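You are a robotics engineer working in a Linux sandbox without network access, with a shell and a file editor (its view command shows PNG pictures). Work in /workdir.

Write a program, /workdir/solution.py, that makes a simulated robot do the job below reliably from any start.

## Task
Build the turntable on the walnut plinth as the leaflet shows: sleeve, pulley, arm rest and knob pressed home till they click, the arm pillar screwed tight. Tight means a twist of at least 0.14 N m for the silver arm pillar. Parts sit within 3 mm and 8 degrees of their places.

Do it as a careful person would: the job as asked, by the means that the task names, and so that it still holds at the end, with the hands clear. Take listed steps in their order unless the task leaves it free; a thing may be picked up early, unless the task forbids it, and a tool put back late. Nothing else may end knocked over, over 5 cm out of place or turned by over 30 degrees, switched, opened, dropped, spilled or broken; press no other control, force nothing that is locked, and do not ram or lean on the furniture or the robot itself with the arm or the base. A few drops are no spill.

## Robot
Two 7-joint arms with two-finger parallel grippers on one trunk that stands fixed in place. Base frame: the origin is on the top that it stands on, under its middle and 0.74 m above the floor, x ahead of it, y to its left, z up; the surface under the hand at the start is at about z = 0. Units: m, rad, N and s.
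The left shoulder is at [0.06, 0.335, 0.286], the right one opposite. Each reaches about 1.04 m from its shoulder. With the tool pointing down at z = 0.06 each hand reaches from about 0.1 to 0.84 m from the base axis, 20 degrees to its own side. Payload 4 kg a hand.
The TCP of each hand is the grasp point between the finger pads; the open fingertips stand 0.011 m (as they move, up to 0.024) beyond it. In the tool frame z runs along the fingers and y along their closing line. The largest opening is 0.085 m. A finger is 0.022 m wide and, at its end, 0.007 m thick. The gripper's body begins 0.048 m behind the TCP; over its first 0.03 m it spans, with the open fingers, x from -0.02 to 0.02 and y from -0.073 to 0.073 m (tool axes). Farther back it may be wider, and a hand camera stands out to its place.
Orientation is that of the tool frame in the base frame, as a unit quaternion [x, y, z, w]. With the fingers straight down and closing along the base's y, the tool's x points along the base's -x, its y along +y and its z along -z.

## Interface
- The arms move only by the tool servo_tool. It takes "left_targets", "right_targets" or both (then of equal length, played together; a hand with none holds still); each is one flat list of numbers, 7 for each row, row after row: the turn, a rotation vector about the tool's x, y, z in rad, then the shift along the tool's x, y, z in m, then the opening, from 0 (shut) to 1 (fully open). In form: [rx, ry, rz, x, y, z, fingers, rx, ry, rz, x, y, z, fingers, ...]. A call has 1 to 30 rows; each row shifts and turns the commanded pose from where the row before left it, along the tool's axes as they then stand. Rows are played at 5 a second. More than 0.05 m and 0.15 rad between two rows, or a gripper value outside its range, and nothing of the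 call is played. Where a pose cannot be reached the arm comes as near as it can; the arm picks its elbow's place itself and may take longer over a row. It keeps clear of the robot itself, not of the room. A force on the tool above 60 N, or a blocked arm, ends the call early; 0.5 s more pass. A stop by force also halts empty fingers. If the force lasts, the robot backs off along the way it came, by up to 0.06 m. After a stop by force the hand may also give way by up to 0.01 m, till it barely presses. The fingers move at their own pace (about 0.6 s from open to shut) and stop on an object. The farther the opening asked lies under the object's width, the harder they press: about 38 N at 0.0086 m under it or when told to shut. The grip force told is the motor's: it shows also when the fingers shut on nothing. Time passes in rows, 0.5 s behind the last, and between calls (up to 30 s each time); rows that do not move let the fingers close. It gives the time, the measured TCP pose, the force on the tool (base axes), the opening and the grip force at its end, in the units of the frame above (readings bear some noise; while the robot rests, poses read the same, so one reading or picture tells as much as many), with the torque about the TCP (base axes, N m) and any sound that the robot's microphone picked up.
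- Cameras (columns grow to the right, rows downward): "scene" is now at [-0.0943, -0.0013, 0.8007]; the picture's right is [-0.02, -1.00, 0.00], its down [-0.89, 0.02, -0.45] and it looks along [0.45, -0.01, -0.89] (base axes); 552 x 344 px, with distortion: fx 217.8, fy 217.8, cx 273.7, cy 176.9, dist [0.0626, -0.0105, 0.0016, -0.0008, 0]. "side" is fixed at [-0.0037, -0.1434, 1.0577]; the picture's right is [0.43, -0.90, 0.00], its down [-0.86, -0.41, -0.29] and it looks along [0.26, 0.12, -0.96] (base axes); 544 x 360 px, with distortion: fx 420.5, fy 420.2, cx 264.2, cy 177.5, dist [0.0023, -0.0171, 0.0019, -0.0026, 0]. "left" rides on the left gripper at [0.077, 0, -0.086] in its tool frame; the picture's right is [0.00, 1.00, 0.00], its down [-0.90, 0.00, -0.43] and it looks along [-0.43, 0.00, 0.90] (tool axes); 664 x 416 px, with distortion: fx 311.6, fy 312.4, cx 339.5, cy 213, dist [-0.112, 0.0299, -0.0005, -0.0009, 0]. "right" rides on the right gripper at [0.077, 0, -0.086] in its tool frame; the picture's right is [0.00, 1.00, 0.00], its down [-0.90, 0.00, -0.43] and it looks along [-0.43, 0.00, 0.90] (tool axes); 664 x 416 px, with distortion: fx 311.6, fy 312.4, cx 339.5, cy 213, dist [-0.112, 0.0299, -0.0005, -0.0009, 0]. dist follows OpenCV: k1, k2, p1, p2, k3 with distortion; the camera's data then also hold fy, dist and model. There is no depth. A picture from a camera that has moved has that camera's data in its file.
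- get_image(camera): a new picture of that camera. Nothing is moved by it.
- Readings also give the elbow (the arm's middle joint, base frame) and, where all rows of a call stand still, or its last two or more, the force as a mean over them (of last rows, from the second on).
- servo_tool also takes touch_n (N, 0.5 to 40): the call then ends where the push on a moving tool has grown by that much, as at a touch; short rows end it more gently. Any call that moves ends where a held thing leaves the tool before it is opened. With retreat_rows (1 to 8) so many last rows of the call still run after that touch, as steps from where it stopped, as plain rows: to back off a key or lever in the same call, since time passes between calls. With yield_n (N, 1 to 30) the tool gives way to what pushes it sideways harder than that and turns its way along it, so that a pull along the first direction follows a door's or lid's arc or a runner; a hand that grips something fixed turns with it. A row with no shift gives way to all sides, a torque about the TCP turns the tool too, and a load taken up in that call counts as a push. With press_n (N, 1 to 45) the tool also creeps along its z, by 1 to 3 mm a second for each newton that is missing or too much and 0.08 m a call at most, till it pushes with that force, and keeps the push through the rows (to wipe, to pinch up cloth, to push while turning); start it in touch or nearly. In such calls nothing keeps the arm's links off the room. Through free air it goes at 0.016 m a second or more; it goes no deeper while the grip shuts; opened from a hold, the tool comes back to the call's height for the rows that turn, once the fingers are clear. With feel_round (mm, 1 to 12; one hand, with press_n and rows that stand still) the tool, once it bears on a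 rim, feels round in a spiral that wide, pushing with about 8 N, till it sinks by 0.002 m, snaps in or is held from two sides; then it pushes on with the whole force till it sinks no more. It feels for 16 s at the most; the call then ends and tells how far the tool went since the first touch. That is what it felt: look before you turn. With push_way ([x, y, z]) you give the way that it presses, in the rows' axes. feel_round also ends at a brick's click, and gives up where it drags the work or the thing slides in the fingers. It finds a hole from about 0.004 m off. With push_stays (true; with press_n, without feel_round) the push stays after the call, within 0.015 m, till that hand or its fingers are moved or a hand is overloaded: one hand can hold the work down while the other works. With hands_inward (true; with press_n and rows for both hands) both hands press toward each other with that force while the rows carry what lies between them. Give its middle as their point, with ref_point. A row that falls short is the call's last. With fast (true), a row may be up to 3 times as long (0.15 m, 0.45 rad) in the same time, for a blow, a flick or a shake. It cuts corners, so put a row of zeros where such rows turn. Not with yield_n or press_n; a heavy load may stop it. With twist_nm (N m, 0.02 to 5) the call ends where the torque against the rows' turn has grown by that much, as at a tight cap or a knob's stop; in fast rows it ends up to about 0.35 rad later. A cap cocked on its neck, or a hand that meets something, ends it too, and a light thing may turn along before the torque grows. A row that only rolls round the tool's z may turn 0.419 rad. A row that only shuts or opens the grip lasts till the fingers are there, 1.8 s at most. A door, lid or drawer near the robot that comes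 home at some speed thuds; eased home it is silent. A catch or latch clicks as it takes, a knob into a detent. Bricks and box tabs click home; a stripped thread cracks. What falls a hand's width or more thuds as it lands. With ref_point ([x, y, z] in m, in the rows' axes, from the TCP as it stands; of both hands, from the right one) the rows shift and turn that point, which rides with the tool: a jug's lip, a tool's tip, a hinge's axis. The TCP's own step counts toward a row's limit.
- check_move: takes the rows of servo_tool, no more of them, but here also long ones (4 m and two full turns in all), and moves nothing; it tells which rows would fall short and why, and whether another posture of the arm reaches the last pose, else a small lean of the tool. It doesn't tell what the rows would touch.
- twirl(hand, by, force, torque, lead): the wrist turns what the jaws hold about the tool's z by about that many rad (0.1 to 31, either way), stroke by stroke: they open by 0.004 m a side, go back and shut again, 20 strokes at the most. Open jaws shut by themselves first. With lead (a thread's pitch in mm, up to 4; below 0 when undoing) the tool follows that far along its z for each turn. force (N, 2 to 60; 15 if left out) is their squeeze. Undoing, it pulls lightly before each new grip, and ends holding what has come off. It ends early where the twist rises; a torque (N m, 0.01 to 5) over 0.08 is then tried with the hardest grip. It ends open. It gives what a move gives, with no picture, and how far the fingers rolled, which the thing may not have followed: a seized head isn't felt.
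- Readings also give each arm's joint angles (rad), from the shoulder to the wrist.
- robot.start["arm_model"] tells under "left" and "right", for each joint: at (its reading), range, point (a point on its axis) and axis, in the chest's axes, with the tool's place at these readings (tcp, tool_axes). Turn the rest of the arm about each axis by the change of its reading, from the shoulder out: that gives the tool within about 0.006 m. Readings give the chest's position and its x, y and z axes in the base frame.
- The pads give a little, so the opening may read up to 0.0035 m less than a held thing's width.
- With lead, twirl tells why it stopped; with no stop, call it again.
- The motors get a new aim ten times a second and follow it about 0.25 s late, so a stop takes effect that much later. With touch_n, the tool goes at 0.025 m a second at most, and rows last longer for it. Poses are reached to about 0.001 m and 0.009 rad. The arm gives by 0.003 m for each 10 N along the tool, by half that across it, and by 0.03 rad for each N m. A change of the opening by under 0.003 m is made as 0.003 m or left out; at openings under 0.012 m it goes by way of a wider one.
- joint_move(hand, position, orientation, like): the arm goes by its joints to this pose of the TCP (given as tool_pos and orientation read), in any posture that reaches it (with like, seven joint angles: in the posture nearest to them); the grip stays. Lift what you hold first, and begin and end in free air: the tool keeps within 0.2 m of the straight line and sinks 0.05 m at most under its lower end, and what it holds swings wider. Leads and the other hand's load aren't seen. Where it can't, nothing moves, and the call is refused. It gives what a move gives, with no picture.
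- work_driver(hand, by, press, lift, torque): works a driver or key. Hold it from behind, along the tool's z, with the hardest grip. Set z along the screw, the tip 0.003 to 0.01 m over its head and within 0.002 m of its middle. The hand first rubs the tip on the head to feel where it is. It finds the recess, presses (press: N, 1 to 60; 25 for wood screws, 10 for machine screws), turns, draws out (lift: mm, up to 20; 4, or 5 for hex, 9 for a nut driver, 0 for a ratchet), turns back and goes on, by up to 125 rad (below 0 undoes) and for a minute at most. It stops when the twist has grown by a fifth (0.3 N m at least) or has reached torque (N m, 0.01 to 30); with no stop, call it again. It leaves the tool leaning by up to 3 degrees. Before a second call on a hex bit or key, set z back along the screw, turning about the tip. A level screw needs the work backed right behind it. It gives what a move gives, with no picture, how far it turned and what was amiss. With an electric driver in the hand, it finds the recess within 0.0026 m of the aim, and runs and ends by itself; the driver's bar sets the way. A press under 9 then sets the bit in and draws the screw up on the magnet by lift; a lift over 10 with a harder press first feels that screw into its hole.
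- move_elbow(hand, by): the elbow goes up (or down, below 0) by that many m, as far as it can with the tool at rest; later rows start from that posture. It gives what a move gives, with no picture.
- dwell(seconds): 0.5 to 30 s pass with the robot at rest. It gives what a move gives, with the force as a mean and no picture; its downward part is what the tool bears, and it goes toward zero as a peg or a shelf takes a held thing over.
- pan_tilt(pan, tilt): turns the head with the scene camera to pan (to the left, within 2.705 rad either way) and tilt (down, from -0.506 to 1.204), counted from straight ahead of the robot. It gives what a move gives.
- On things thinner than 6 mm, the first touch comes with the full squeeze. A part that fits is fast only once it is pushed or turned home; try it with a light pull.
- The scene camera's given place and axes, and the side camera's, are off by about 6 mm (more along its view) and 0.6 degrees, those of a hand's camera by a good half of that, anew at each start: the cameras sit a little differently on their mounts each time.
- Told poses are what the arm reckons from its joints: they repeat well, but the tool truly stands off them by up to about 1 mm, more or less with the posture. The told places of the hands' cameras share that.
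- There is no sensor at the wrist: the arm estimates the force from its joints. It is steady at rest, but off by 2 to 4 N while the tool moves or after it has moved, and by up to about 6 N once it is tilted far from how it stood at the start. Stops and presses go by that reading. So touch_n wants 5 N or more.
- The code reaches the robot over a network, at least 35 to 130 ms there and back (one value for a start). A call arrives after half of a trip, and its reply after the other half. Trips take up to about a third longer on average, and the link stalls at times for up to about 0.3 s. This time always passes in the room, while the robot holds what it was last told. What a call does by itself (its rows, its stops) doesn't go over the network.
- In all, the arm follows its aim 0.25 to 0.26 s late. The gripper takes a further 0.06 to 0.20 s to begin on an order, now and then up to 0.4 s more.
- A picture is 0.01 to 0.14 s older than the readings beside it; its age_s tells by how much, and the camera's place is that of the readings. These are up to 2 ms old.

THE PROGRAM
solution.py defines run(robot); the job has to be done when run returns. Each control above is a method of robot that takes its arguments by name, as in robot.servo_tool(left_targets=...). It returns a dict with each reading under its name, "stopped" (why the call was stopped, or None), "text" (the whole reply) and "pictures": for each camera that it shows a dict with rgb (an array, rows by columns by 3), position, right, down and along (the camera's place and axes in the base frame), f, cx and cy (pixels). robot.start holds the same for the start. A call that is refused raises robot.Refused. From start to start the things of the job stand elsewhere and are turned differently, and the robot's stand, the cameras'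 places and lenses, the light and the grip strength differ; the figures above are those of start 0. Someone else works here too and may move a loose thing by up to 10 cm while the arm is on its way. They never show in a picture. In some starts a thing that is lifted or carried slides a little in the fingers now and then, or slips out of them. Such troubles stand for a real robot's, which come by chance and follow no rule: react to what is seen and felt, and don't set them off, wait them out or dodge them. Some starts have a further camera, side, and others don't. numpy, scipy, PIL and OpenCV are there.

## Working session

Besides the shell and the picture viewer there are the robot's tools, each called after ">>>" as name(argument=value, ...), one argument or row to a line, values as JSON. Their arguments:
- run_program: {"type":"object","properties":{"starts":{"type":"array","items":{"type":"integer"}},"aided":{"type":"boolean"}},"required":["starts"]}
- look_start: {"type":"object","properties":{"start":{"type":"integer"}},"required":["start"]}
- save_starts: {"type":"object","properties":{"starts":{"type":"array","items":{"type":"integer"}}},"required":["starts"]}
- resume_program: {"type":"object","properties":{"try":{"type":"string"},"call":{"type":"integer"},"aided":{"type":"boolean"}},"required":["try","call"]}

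Start 0 reads:
time_s: 0.0
left_tool_pos: [0.4283, 0.1684, 0.2887]
left_orientation: [0.0, 1.0, 0.0, 0.0]
left_contact_force: [0.0, 0.0, 0.0]
left_wrist_torque: [0.0, 0.0, 0.0]
left_grip_width: 0.0852
left_finger_force: 0.0
left_joint angles: [0.016, 0.29, -0.52, 1.62, 0.148, 1.272, 2.578]
left_elbow: [0.177, 0.3338, 0.6901]
right_tool_pos: [0.4953, -0.2236, 0.305]
right_orientation: [0.0, 1.0, 0.0, 0.001]
right_contact_force: [0.0, 0.0, 0.0]
right_wrist_torque: [0.0, 0.0, 0.0]
right_grip_width: 0.0852
right_finger_force: 0.1
right_joint angles: [-0.37, 0.515, -0.997, 1.424, 0.429, 1.433, 2.519]
right_elbow: [0.2459, -0.4111, 0.655]
chest position: [0.0001, -0.0, 0.2859]
chest axes: [[1.0, 0.0, 0.0], [0.0, 1.0, 0.0], [0.0, 0.0, 1.0]]
head pan, tilt: [-0.019, 1.1]
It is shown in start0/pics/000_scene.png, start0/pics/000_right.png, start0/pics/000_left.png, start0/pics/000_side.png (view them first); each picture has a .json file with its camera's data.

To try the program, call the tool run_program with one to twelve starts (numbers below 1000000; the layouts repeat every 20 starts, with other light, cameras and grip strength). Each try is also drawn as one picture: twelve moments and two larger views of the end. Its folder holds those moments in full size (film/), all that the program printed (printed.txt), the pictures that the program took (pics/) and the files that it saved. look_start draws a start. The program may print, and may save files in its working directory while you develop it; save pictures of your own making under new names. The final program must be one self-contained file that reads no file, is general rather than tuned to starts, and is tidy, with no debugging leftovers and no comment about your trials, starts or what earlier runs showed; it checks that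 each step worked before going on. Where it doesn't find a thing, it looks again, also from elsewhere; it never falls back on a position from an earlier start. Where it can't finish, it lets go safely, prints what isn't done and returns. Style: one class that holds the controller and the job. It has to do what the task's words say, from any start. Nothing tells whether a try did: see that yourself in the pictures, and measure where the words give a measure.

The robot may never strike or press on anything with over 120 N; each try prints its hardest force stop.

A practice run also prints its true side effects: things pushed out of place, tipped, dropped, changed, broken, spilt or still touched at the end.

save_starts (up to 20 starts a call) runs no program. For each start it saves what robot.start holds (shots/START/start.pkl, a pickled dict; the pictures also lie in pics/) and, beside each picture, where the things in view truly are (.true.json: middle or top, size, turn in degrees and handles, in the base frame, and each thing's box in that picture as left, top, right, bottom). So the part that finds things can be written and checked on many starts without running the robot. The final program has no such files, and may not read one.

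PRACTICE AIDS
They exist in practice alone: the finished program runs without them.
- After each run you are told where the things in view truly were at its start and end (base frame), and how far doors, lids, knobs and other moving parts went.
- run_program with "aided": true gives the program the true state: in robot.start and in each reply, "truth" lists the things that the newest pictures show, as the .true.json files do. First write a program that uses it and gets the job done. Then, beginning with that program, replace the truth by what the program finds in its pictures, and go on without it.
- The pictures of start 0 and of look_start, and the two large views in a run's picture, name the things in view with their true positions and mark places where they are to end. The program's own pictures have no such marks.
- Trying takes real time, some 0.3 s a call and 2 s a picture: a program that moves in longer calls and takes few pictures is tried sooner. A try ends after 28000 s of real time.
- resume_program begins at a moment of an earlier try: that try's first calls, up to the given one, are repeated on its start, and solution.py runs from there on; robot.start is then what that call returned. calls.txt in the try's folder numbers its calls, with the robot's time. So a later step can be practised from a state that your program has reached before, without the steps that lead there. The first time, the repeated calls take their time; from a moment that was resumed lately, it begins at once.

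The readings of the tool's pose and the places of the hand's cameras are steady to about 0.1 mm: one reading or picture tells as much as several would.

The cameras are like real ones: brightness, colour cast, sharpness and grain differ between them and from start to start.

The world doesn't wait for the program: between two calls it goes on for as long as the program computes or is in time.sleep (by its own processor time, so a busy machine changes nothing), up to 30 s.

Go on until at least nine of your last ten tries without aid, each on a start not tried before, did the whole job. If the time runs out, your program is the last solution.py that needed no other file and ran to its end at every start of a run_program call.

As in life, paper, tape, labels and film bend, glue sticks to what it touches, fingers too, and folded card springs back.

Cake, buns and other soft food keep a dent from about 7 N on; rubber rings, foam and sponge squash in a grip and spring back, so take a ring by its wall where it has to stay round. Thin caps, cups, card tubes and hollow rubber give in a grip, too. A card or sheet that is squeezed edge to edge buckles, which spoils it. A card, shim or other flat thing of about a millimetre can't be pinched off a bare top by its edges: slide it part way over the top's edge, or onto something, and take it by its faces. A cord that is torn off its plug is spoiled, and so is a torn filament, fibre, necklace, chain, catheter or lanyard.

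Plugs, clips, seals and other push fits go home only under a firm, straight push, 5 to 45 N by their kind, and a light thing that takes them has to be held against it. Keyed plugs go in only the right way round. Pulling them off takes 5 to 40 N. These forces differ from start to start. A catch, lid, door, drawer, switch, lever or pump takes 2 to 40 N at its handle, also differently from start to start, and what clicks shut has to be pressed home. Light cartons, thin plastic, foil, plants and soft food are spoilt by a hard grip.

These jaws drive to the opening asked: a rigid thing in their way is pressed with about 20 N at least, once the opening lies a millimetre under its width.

```bash
cd /workdir; ls -laR . | head -50; nproc; free -g; python3 -c "import cv2, scipy, numpy; print(cv2.__version__, scipy.__version__, numpy.__version__)"; pip list 2>/dev/null
```

```text
.:
total 16
drwxr-xr-x  4 agent agent 4096 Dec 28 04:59 .
drwxr-xr-x 22 root  root  4096 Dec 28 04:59 ..
drwxr-xr-x  2 agent agent 4096 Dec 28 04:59 pics
drwxr-xr-x  3 agent agent 4096 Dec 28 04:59 start0

./pics:
total 8
drwxr-xr-x 2 agent agent 4096 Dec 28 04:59 .
drwxr-xr-x 4 agent agent 4096 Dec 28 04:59 ..

./start0:
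total 12
drwxr-xr-x 3 agent agent 4096 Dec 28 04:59 .
drwxr-xr-x 4 agent agent 4096 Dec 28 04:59 ..
drwxr-xr-x 2 agent agent 4096 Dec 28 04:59 pics

./start0/pics:
total 1376
drwxr-xr-x 2 agent agent   4096 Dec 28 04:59 .
drwxr-xr-x 3 agent agent   4096 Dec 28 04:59 ..
-rw-r--r-- 1 agent agent    271 Jan  1  1970 000_left.json
-rw-r--r-- 1 agent agent 351725 Jan  1  1970 000_left.png
-rw-r--r-- 1 agent agent    274 Jan  1  1970 000_right.json
-rw-r--r-- 1 agent agent 415081 Jan  1  1970 000_right.png
-rw-r--r-- 1 agent agent    279 Jan  1  1970 000_scene.json
-rw-r--r-- 1 agent agent 302267 Jan  1  1970 000_scene.png
-rw-r--r-- 1 agent agent    279 Jan  1  1970 000_side.json
-rw-r--r-- 1 agent agent 307658 Jan  1  1970 000_side.png
2
               total        used        free      shared  buff/cache   available
Mem:               3           0           3           0           0           3
Swap:              0           0           0
4.12.0 1.16.1 2.3.5
```

View /workdir/start0/pics/000_scene.png

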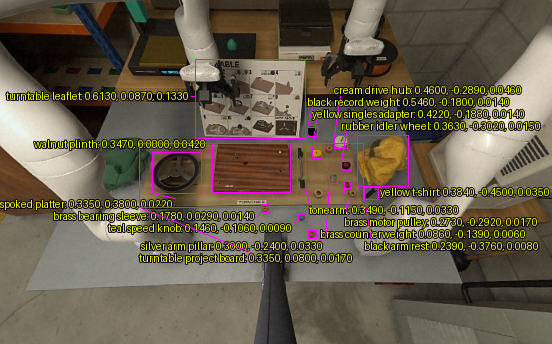

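View /workdir/start0/pics/000_right.png

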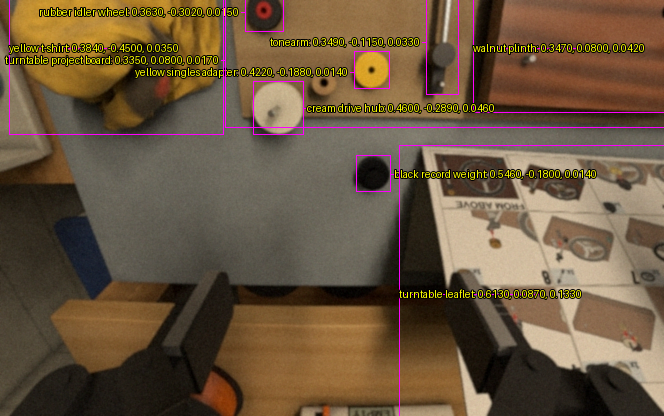

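View /workdir/start0/pics/000_left.png

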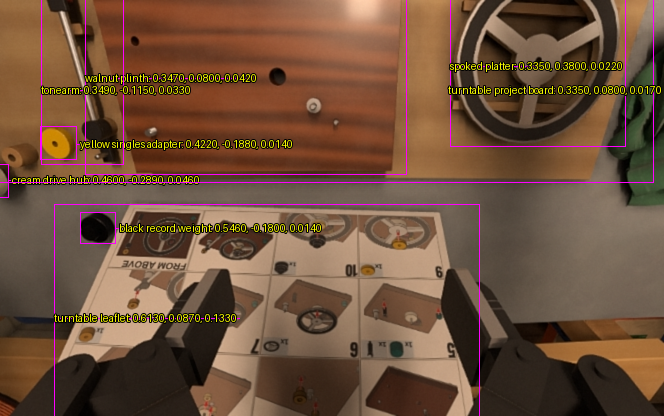

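View /workdir/start0/pics/000_side.png

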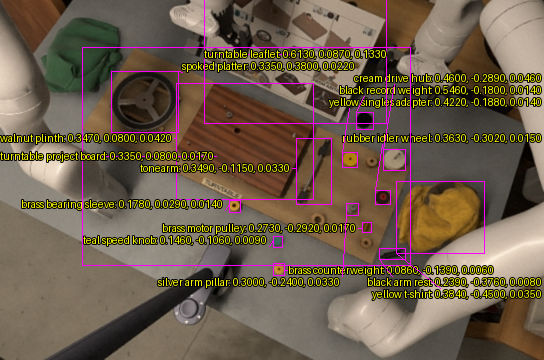

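>>> save_starts(
  starts=[0,1,2,3,4,5,6,7,8,9,10,11,12,13,14,15,16,17,18,19],
)

```text
shots/0: start.pkl, pics/000_scene.true.json, pics/000_right.true.json, pics/000_left.true.json, pics/000_side.true.json
shots/1: start.pkl, pics/000_scene.true.json, pics/000_right.true.json, pics/000_left.true.json, pics/000_side.true.json
shots/2: start.pkl, pics/000_scene.true.json, pics/000_right.true.json, pics/000_left.true.json, pics/000_side.true.json
shots/3: start.pkl, pics/000_scene.true.json, pics/000_right.true.json, pics/000_left.true.json, pics/000_side.true.json
shots/4: start.pkl, pics/000_scene.true.json, pics/000_right.true.json, pics/000_left.true.json, pics/000_side.true.json
shots/5: start.pkl, pics/000_scene.true.json, pics/000_right.true.json, pics/000_left.true.json, pics/000_side.true.json
shots/6: start.pkl, pics/000_scene.true.json, pics/000_right.true.json, pics/000_left.true.json, pics/000_side.true.json
shots/7: start.pkl, pics/000_scene.true.json, pics/000_right.true.json, pics/000_left.true.json, pics/000_side.true.json
shots/8: start.pkl, pics/000_scene.true.json, pics/000_right.true.json, pics/000_left.true.json, pics/000_side.true.json
shots/9: start.pkl, pics/000_scene.true.json, pics/000_right.true.json, pics/000_left.true.json, pics/000_side.true.json
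shots/10: start.pkl, pics/000_scene.true.json, pics/000_right.true.json, pics/000_left.true.json, pics/000_side.true.json
shots/11: start.pkl, pics/000_scene.true.json, pics/000_right.true.json, pics/000_left.true.json, pics/000_side.true.json
shots/12: start.pkl, pics/000_scene.true.json, pics/000_right.true.json, pics/000_left.true.json, pics/000_side.true.json
shots/13: start.pkl, pics/000_scene.true.json, pics/000_right.true.json, pics/000_left.true.json, pics/000_side.true.json
shots/14: start.pkl, pics/000_scene.true.json, pics/000_right.true.json, pics/000_left.true.json, pics/000_side.true.json
shots/15: start.pkl, pics/000_scene.true.json, pics/000_right.true.json, pics/000_left.true.json, pics/000_side.true.json
shots/16: start.pkl, pics/000_scene.true.json, pics/000_right.true.json, pics/000_left.true.json, pics/000_side.true.json
shots/17: start.pkl, pics/000_scene.true.json, pics/000_right.true.json, pics/000_left.true.json, pics/000_side.true.json
shots/18: start.pkl, pics/000_scene.true.json, pics/000_right.true.json, pics/000_left.true.json, pics/000_side.true.json
shots/19: start.pkl, pics/000_scene.true.json, pics/000_right.true.json, pics/000_left.true.json, pics/000_side.true.json
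```

```bash
cd /workdir; cat start0/pics/*.json; ls -R . | head -60
```

```text
{"position": [0.352, 0.168, 0.3748], "right": [-0.0016, 1.0, 0.0014], "down": [0.9028, 0.0008, 0.4299], "along": [0.4299, 0.002, -0.9028], "f": 311.6, "cx": 339.5, "cy": 213.0, "fy": 312.4, "dist": [-0.112, 0.0299, -0.0005, -0.0009, 0], "model": "radial", "age_s": 0.026}{"position": [0.419, -0.2221, 0.3906], "right": [-0.0015, 1.0, 0.0025], "down": [0.9023, 0.0004, 0.4312], "along": [0.4312, 0.0028, -0.9023], "f": 311.6, "cx": 339.5, "cy": 213.0, "fy": 312.4, "dist": [-0.112, 0.0299, -0.0005, -0.0009, 0], "model": "radial", "age_s": 0.025}{"position": [-0.0943, -0.0013, 0.8007], "right": [-0.0197, -0.9998, 0.0], "down": [-0.8911, 0.0176, -0.4534], "along": [0.4533, -0.0089, -0.8913], "f": 217.8, "cx": 273.7, "cy": 176.9, "fy": 217.8, "dist": [0.0626, -0.0105, 0.0016, -0.0008, 0], "model": "radial", "age_s": 0.04}{"position": [-0.0037, -0.1434, 1.0577], "right": [0.4326, -0.9016, 0.0], "down": [-0.8642, -0.4146, -0.2852], "along": [0.2571, 0.1234, -0.9585], "f": 420.5, "cx": 264.2, "cy": 177.5, "fy": 420.2, "dist": [0.0023, -0.0171, 0.0019, -0.0026, 0], "model": "radial", "age_s": 0.051}.:
pics
shots
start0

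./pics:

./shots:
0
1
10
11
12
13
14
15
16
17
18
19
2
3
4
5
6
7
8
9

./shots/0:
pics
start.pkl

./shots/0/pics:
000_left.json
000_left.png
000_left.true.json
000_right.json
000_right.png
000_right.true.json
000_scene.json
000_scene.png
000_scene.true.json
000_side.json
000_side.png
000_side.true.json

./shots/1:
pics
start.pkl

./shots/1/pics:
000_left.json
000_left.png
000_left.true.json
000_right.json
000_right.png
000_right.true.json
000_scene.json
000_scene.png
```

```bash
cd /workdir; python3 -c "
import pickle, json
d=pickle.load(open('shots/0/start.pkl','rb'))
for k,v in d.items():
    if k=='pictures':
        for c,p in v.items(): print(c,{a:(b if a!='rgb' else b.shape) for a,b in p.items()})
    else: print(k, v)
print(open('shots/0/pics/000_scene.true.json').read())
"
```

```text
stopped None
text time_s: 0.0
left_tool_pos: [0.4283, 0.1684, 0.2887]
left_orientation: [0.0, 1.0, 0.0, 0.0]
left_contact_force: [0.0, 0.0, 0.0]
left_wrist_torque: [0.0, 0.0, 0.0]
left_grip_width: 0.0852
left_finger_force: 0.0
left_joint angles: [0.016, 0.29, -0.52, 1.62, 0.148, 1.272, 2.578]
left_elbow: [0.177, 0.3338, 0.6901]
right_tool_pos: [0.4953, -0.2236, 0.305]
right_orientation: [0.0, 1.0, 0.0, 0.001]
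right_contact_force: [0.0, 0.0, 0.0]
right_wrist_torque: [0.0, 0.0, 0.0]
right_grip_width: 0.0852
right_finger_force: 0.1
right_joint angles: [-0.37, 0.515, -0.997, 1.424, 0.429, 1.433, 2.519]
right_elbow: [0.2459, -0.4111, 0.655]
chest position: [0.0001, -0.0, 0.2859]
chest axes: [[1.0, 0.0, 0.0], [0.0, 1.0, 0.0], [0.0, 0.0, 1.0]]
head pan, tilt: [-0.019, 1.1]
time_s 0.0
left_tool_pos [0.4283, 0.1684, 0.2887]
left_orientation [0.0, 1.0, 0.0, 0.0]
left_contact_force [0.0, 0.0, 0.0]
left_wrist_torque [0.0, 0.0, 0.0]
left_grip_width 0.0852
left_finger_force 0.0
left_joint angles [0.016, 0.29, -0.52, 1.62, 0.148, 1.272, 2.578]
left_elbow [0.177, 0.3338, 0.6901]
right_tool_pos [0.4953, -0.2236, 0.305]
right_orientation [0.0, 1.0, 0.0, 0.001]
right_contact_force [0.0, 0.0, 0.0]
right_wrist_torque [0.0, 0.0, 0.0]
right_grip_width 0.0852
right_finger_force 0.1
right_joint angles [-0.37, 0.515, -0.997, 1.424, 0.429, 1.433, 2.519]
right_elbow [0.2459, -0.4111, 0.655]
chest position [0.0001, -0.0, 0.2859]
chest axes [[1.0, 0.0, 0.0], [0.0, 1.0, 0.0], [0.0, 0.0, 1.0]]
head pan, tilt [-0.019, 1.1]
scene {'position': array([-0.0943, -0.0013,  0.8007]), 'right': array([-0.0197, -0.9998,  0.    ]), 'down': array([-0.8911,  0.0176, -0.4534]), 'along': array([ 0.4533, -0.0089, -0.8913]), 'f': 217.8, 'cx': 273.7, 'cy': 176.9, 'fy': 217.8, 'dist': array([ 0.0626, -0.0105,  0.0016, -0.0008,  0.    ]), 'model': 'radial', 'age_s': 0.04, 'rgb': (344, 552, 3)}
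right {'position': array([ 0.419 , -0.2221,  0.3906]), 'right': array([-0.0015,  1.    ,  0.0025]), 'down': array([9.023e-01, 4.000e-04, 4.312e-01]), 'along': array([ 0.4312,  0.0028, -0.9023]), 'f': 311.6, 'cx': 339.5, 'cy': 213.0, 'fy': 312.4, 'dist': array([-0.112 ,  0.0299, -0.0005, -0.0009,  0.    ]), 'model': 'radial', 'age_s': 0.025, 'rgb': (416, 664, 3)}
left {'position': array([0.352 , 0.168 , 0.3748]), 'right': array([-0.0016,  1.    ,  0.0014]), 'down': array([9.028e-01, 8.000e-04, 4.299e-01]), 'along': array([ 0.4299,  0.002 , -0.9028]), 'f': 311.6, 'cx': 339.5, 'cy': 213.0, 'fy': 312.4, 'dist': array([-0.112 ,  0.0299, -0.0005, -0.0009,  0.    ]), 'model': 'radial', 'age_s': 0.026, 'rgb': (416, 664, 3)}
side {'position': array([-0.0037, -0.1434,  1.0577]), 'right': array([ 0.4326, -0.9016,  0.    ]), 'down': array([-0.8642, -0.4146, -0.2852]), 'along': array([ 0.2571,  0.1234, -0.9585]), 'f': 420.5, 'cx': 264.2, 'cy': 177.5, 'fy': 420.2, 'dist': array([ 0.0023, -0.0171,  0.0019, -0.0026,  0.    ]), 'model': 'radial', 'age_s': 0.051, 'rgb': (360, 544, 3)}
arm_model {'left': {'at': [0.01606, 0.29007, -0.52046, 1.61932, 0.14905, 1.27217, 2.57872], 'range': [[-3.05433, 3.05433], [-2.19911, 2.19911], [-3.05433, 3.05433], [0.03491, 2.53073], [-3.05433, 3.05433], [-2.04204, 2.04204], [-3.05433, 3.05433]], 'point': [[0.06, 0.33, -0.1283], [0.0601, 0.3354, 0.0], [0.1203, 0.3408, 0.2016], [0.1774, 0.3343, 0.4041], [0.3427, 0.2226, 0.3437], [0.4283, 0.1684, 0.3125], [0.4281, 0.1683, 0.1451]], 'axis': [[0.0, 0.0, -1.0], [0.0161, 0.9999, 0.0], [0.2859, -0.0046, 0.9582], [0.4904, 0.8598, -0.1422], [0.8084, -0.5098, -0.2943], [0.5333, 0.8459, -0.0003], [-0.0003, -0.0002, -1.0]], 'slides': [False, False, False, False, False, False, False], 'tcp': [0.4281, 0.1682, 0.003], 'tool_axes':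 [[-1.0, -0.0004, 0.0003], [-0.0004, 1.0, -0.0002], [-0.0003, -0.0002, -1.0]]}, 'right': {'at': [-0.37001, 0.51417, -0.99623, 1.42349, 0.4297, 1.43257, 2.51799], 'range': [[-3.05433, 3.05433], [-2.19911, 2.19911], [-3.05433, 3.05433], [0.03491, 2.53073], [-3.05433, 3.05433], [-2.04204, 2.04204], [-3.05433, 3.05433]], 'point': [[0.06, -0.33, -0.1283], [0.0581, -0.335, 0.0], [0.1522, -0.3784, 0.1832], [0.2456, -0.4109, 0.369], [0.41, -0.2853, 0.3432], [0.4951, -0.2239, 0.3288], [0.4952, -0.2236, 0.1613]], 'axis': [[0.0, 0.0, 1.0], [0.3617, 0.9323, 0.0], [-0.4585, 0.1779, -0.8707], [-0.4849, 0.771, 0.4128], [-0.804, -0.5788, 0.1365], [-0.5842, 0.8116, 0.0001], [-0.001, -0.0008, 1.0]], 'slides': [False, False, False, False, False, False, False], 'tcp': [0.4953, -0.2235, 0.0193], 'tool_axes': [[-1.0, -0.0003, -0.001], [-0.0003, 1.0, 0.0008], [0.001, 0.0008, -1.0]]}}
{"time_s": 0.0, "things": [{"name": "walnut plinth", "centre": [0.347, 0.08, 0.042], "size": [0.29, 0.21, 0.066], "yaw": -90.0, "tilt": 0, "foot_top_z": [0.009, 0.075], "box": [212, 143, 290, 192]}, {"name": "rubber idler wheel", "centre": [0.363, -0.302, 0.015], "size": [0.035, 0.035, 0.012], "yaw": -78.0, "tilt": 0, "foot_top_z": [0.009, 0.021], "box": [341, 161, 351, 170]}, {"name": "brass counterweight", "centre": [0.086, -0.139, 0.006], "size": [0.026, 0.025, 0.012], "yaw": -73.0, "tilt": 0, "foot_top_z": [0.0, 0.012], "box": [308, 230, 316, 238]}, {"name": "yellow singles adapter", "centre": [0.422, -0.188, 0.014], "size": [0.038, 0.036, 0.01], "yaw": -131.0, "tilt": 0, "foot_top_z": [0.009, 0.019], "box": [312, 149, 321, 158]}, {"name": "black record weight", "centre": [0.546, -0.18, 0.014], "size": [0.042, 0.04, 0.028], "yaw": -45.0, "tilt": 0, "foot_top_z": [0.0, 0.028], "box": [307, 127, 317, 136]}, {"name":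 "cream drive hub", "centre": [0.46, -0.289, 0.046], "size": [0.052, 0.052, 0.074], "yaw": -136.0, "tilt": 0, "foot_top_z": [0.009, 0.083], "box": [334, 135, 347, 148]}, {"name": "spoked platter", "centre": [0.335, 0.38, 0.022], "size": [0.18, 0.177, 0.01], "yaw": -90.0, "tilt": 0, "foot_top_z": [0.017, 0.027], "box": [152, 152, 201, 193]}, {"name": "tonearm", "centre": [0.349, -0.115, 0.033], "size": [0.024, 0.192, 0.024], "yaw": -90.0, "tilt": 0, "foot_top_z": [0.021, 0.045], "box": [297, 147, 305, 189]}, {"name": "brass bearing sleeve", "centre": [0.178, 0.029, 0.014], "size": [0.028, 0.027, 0.027], "yaw": 92.0, "tilt": 0, "foot_top_z": [0.0, 0.027], "box": [261, 204, 269, 212]}, {"name": "brass motor pulley", "centre": [0.273, -0.292, 0.017], "size": [0.016, 0.015, 0.021], "yaw": -88.0, "tilt": 90, "foot_top_z": [0.009, 0.024], "box": [344, 181, 350, 188]}, {"name": "black arm rest", "centre": [0.239, -0.376, 0.008], "size": [0.018, 0.016, 0.062], "yaw": 38.0, "tilt": 90, "foot_top_z": [0.0, 0.016], "box": [364, 187, 378, 199]}, {"name": "teal speed knob", "centre": [0.146, -0.106, 0.009], "size": [0.024, 0.024, 0.018], "yaw": -118.0, "tilt": 0, "foot_top_z": [0.0, 0.018], "box": [298, 214, 305, 221]}, {"name": "silver arm pillar", "centre": [0.3, -0.24, 0.033], "size": [0.026, 0.025, 0.048], "yaw": -90.0, "tilt": 0, "foot_top_z": [0.009, 0.057], "box": [329, 173, 337, 183]}, {"name": "turntable leaflet", "centre": [0.613, 0.087, 0.133], "size": [0.42, 0.193, 0.265], "yaw": -92.0, "tilt": 0, "foot_top_z": [0.0, 0.265], "box": [195, 59, 305, 138]}, {"name": "turntable project board", "centre": [0.335, 0.08, 0.017], "size": [0.84, 0.28, 0.033], "yaw": -90.0, "tilt": 0, "foot_top_z": [0.0, 0.033], "box": [139, 143, 363, 207]}, {"name": "yellow t-shirt", "centre": [0.384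, -0.45, 0.035], "corners": [[0.396, -0.357, 0.007], [0.275, -0.382, 0.004], [0.395, -0.562, 0.011], [0.486, -0.514, 0.008]], "top_z": 0.127, "own_corners": [[0.303, -0.445, 0.002], [0.379, -0.427, 0.001], [0.4, -0.548, 0.001], [0.323, -0.377, 0.003]], "lies_open": 0.17, "neck": [0.476, -0.503, 0.002], "box": [357, 135, 408, 186]}]}
```

```bash
cd /workdir; mkdir -p v; python3 -c "
import cv2, numpy as np
for g in range(3):
    ims=[]
    for s in range(g*8,g*8+8):
        im=cv2.imread(f'shots/{s%20}/pics/000_scene.png')
        im=cv2.resize(im[30:280,100:450],None,fx=2,fy=2,interpolation=cv2.INTER_CUBIC)
        cv2.putText(im,str(s),(5,25),0,1,(0,255,255),2)
        ims.append(im)
    cv2.imwrite(f'v/sc{g}.png',np.vstack([np.hstack(ims[i:i+2]) for i in range(0,8,2)]))
"
```

```text
(no output)
```

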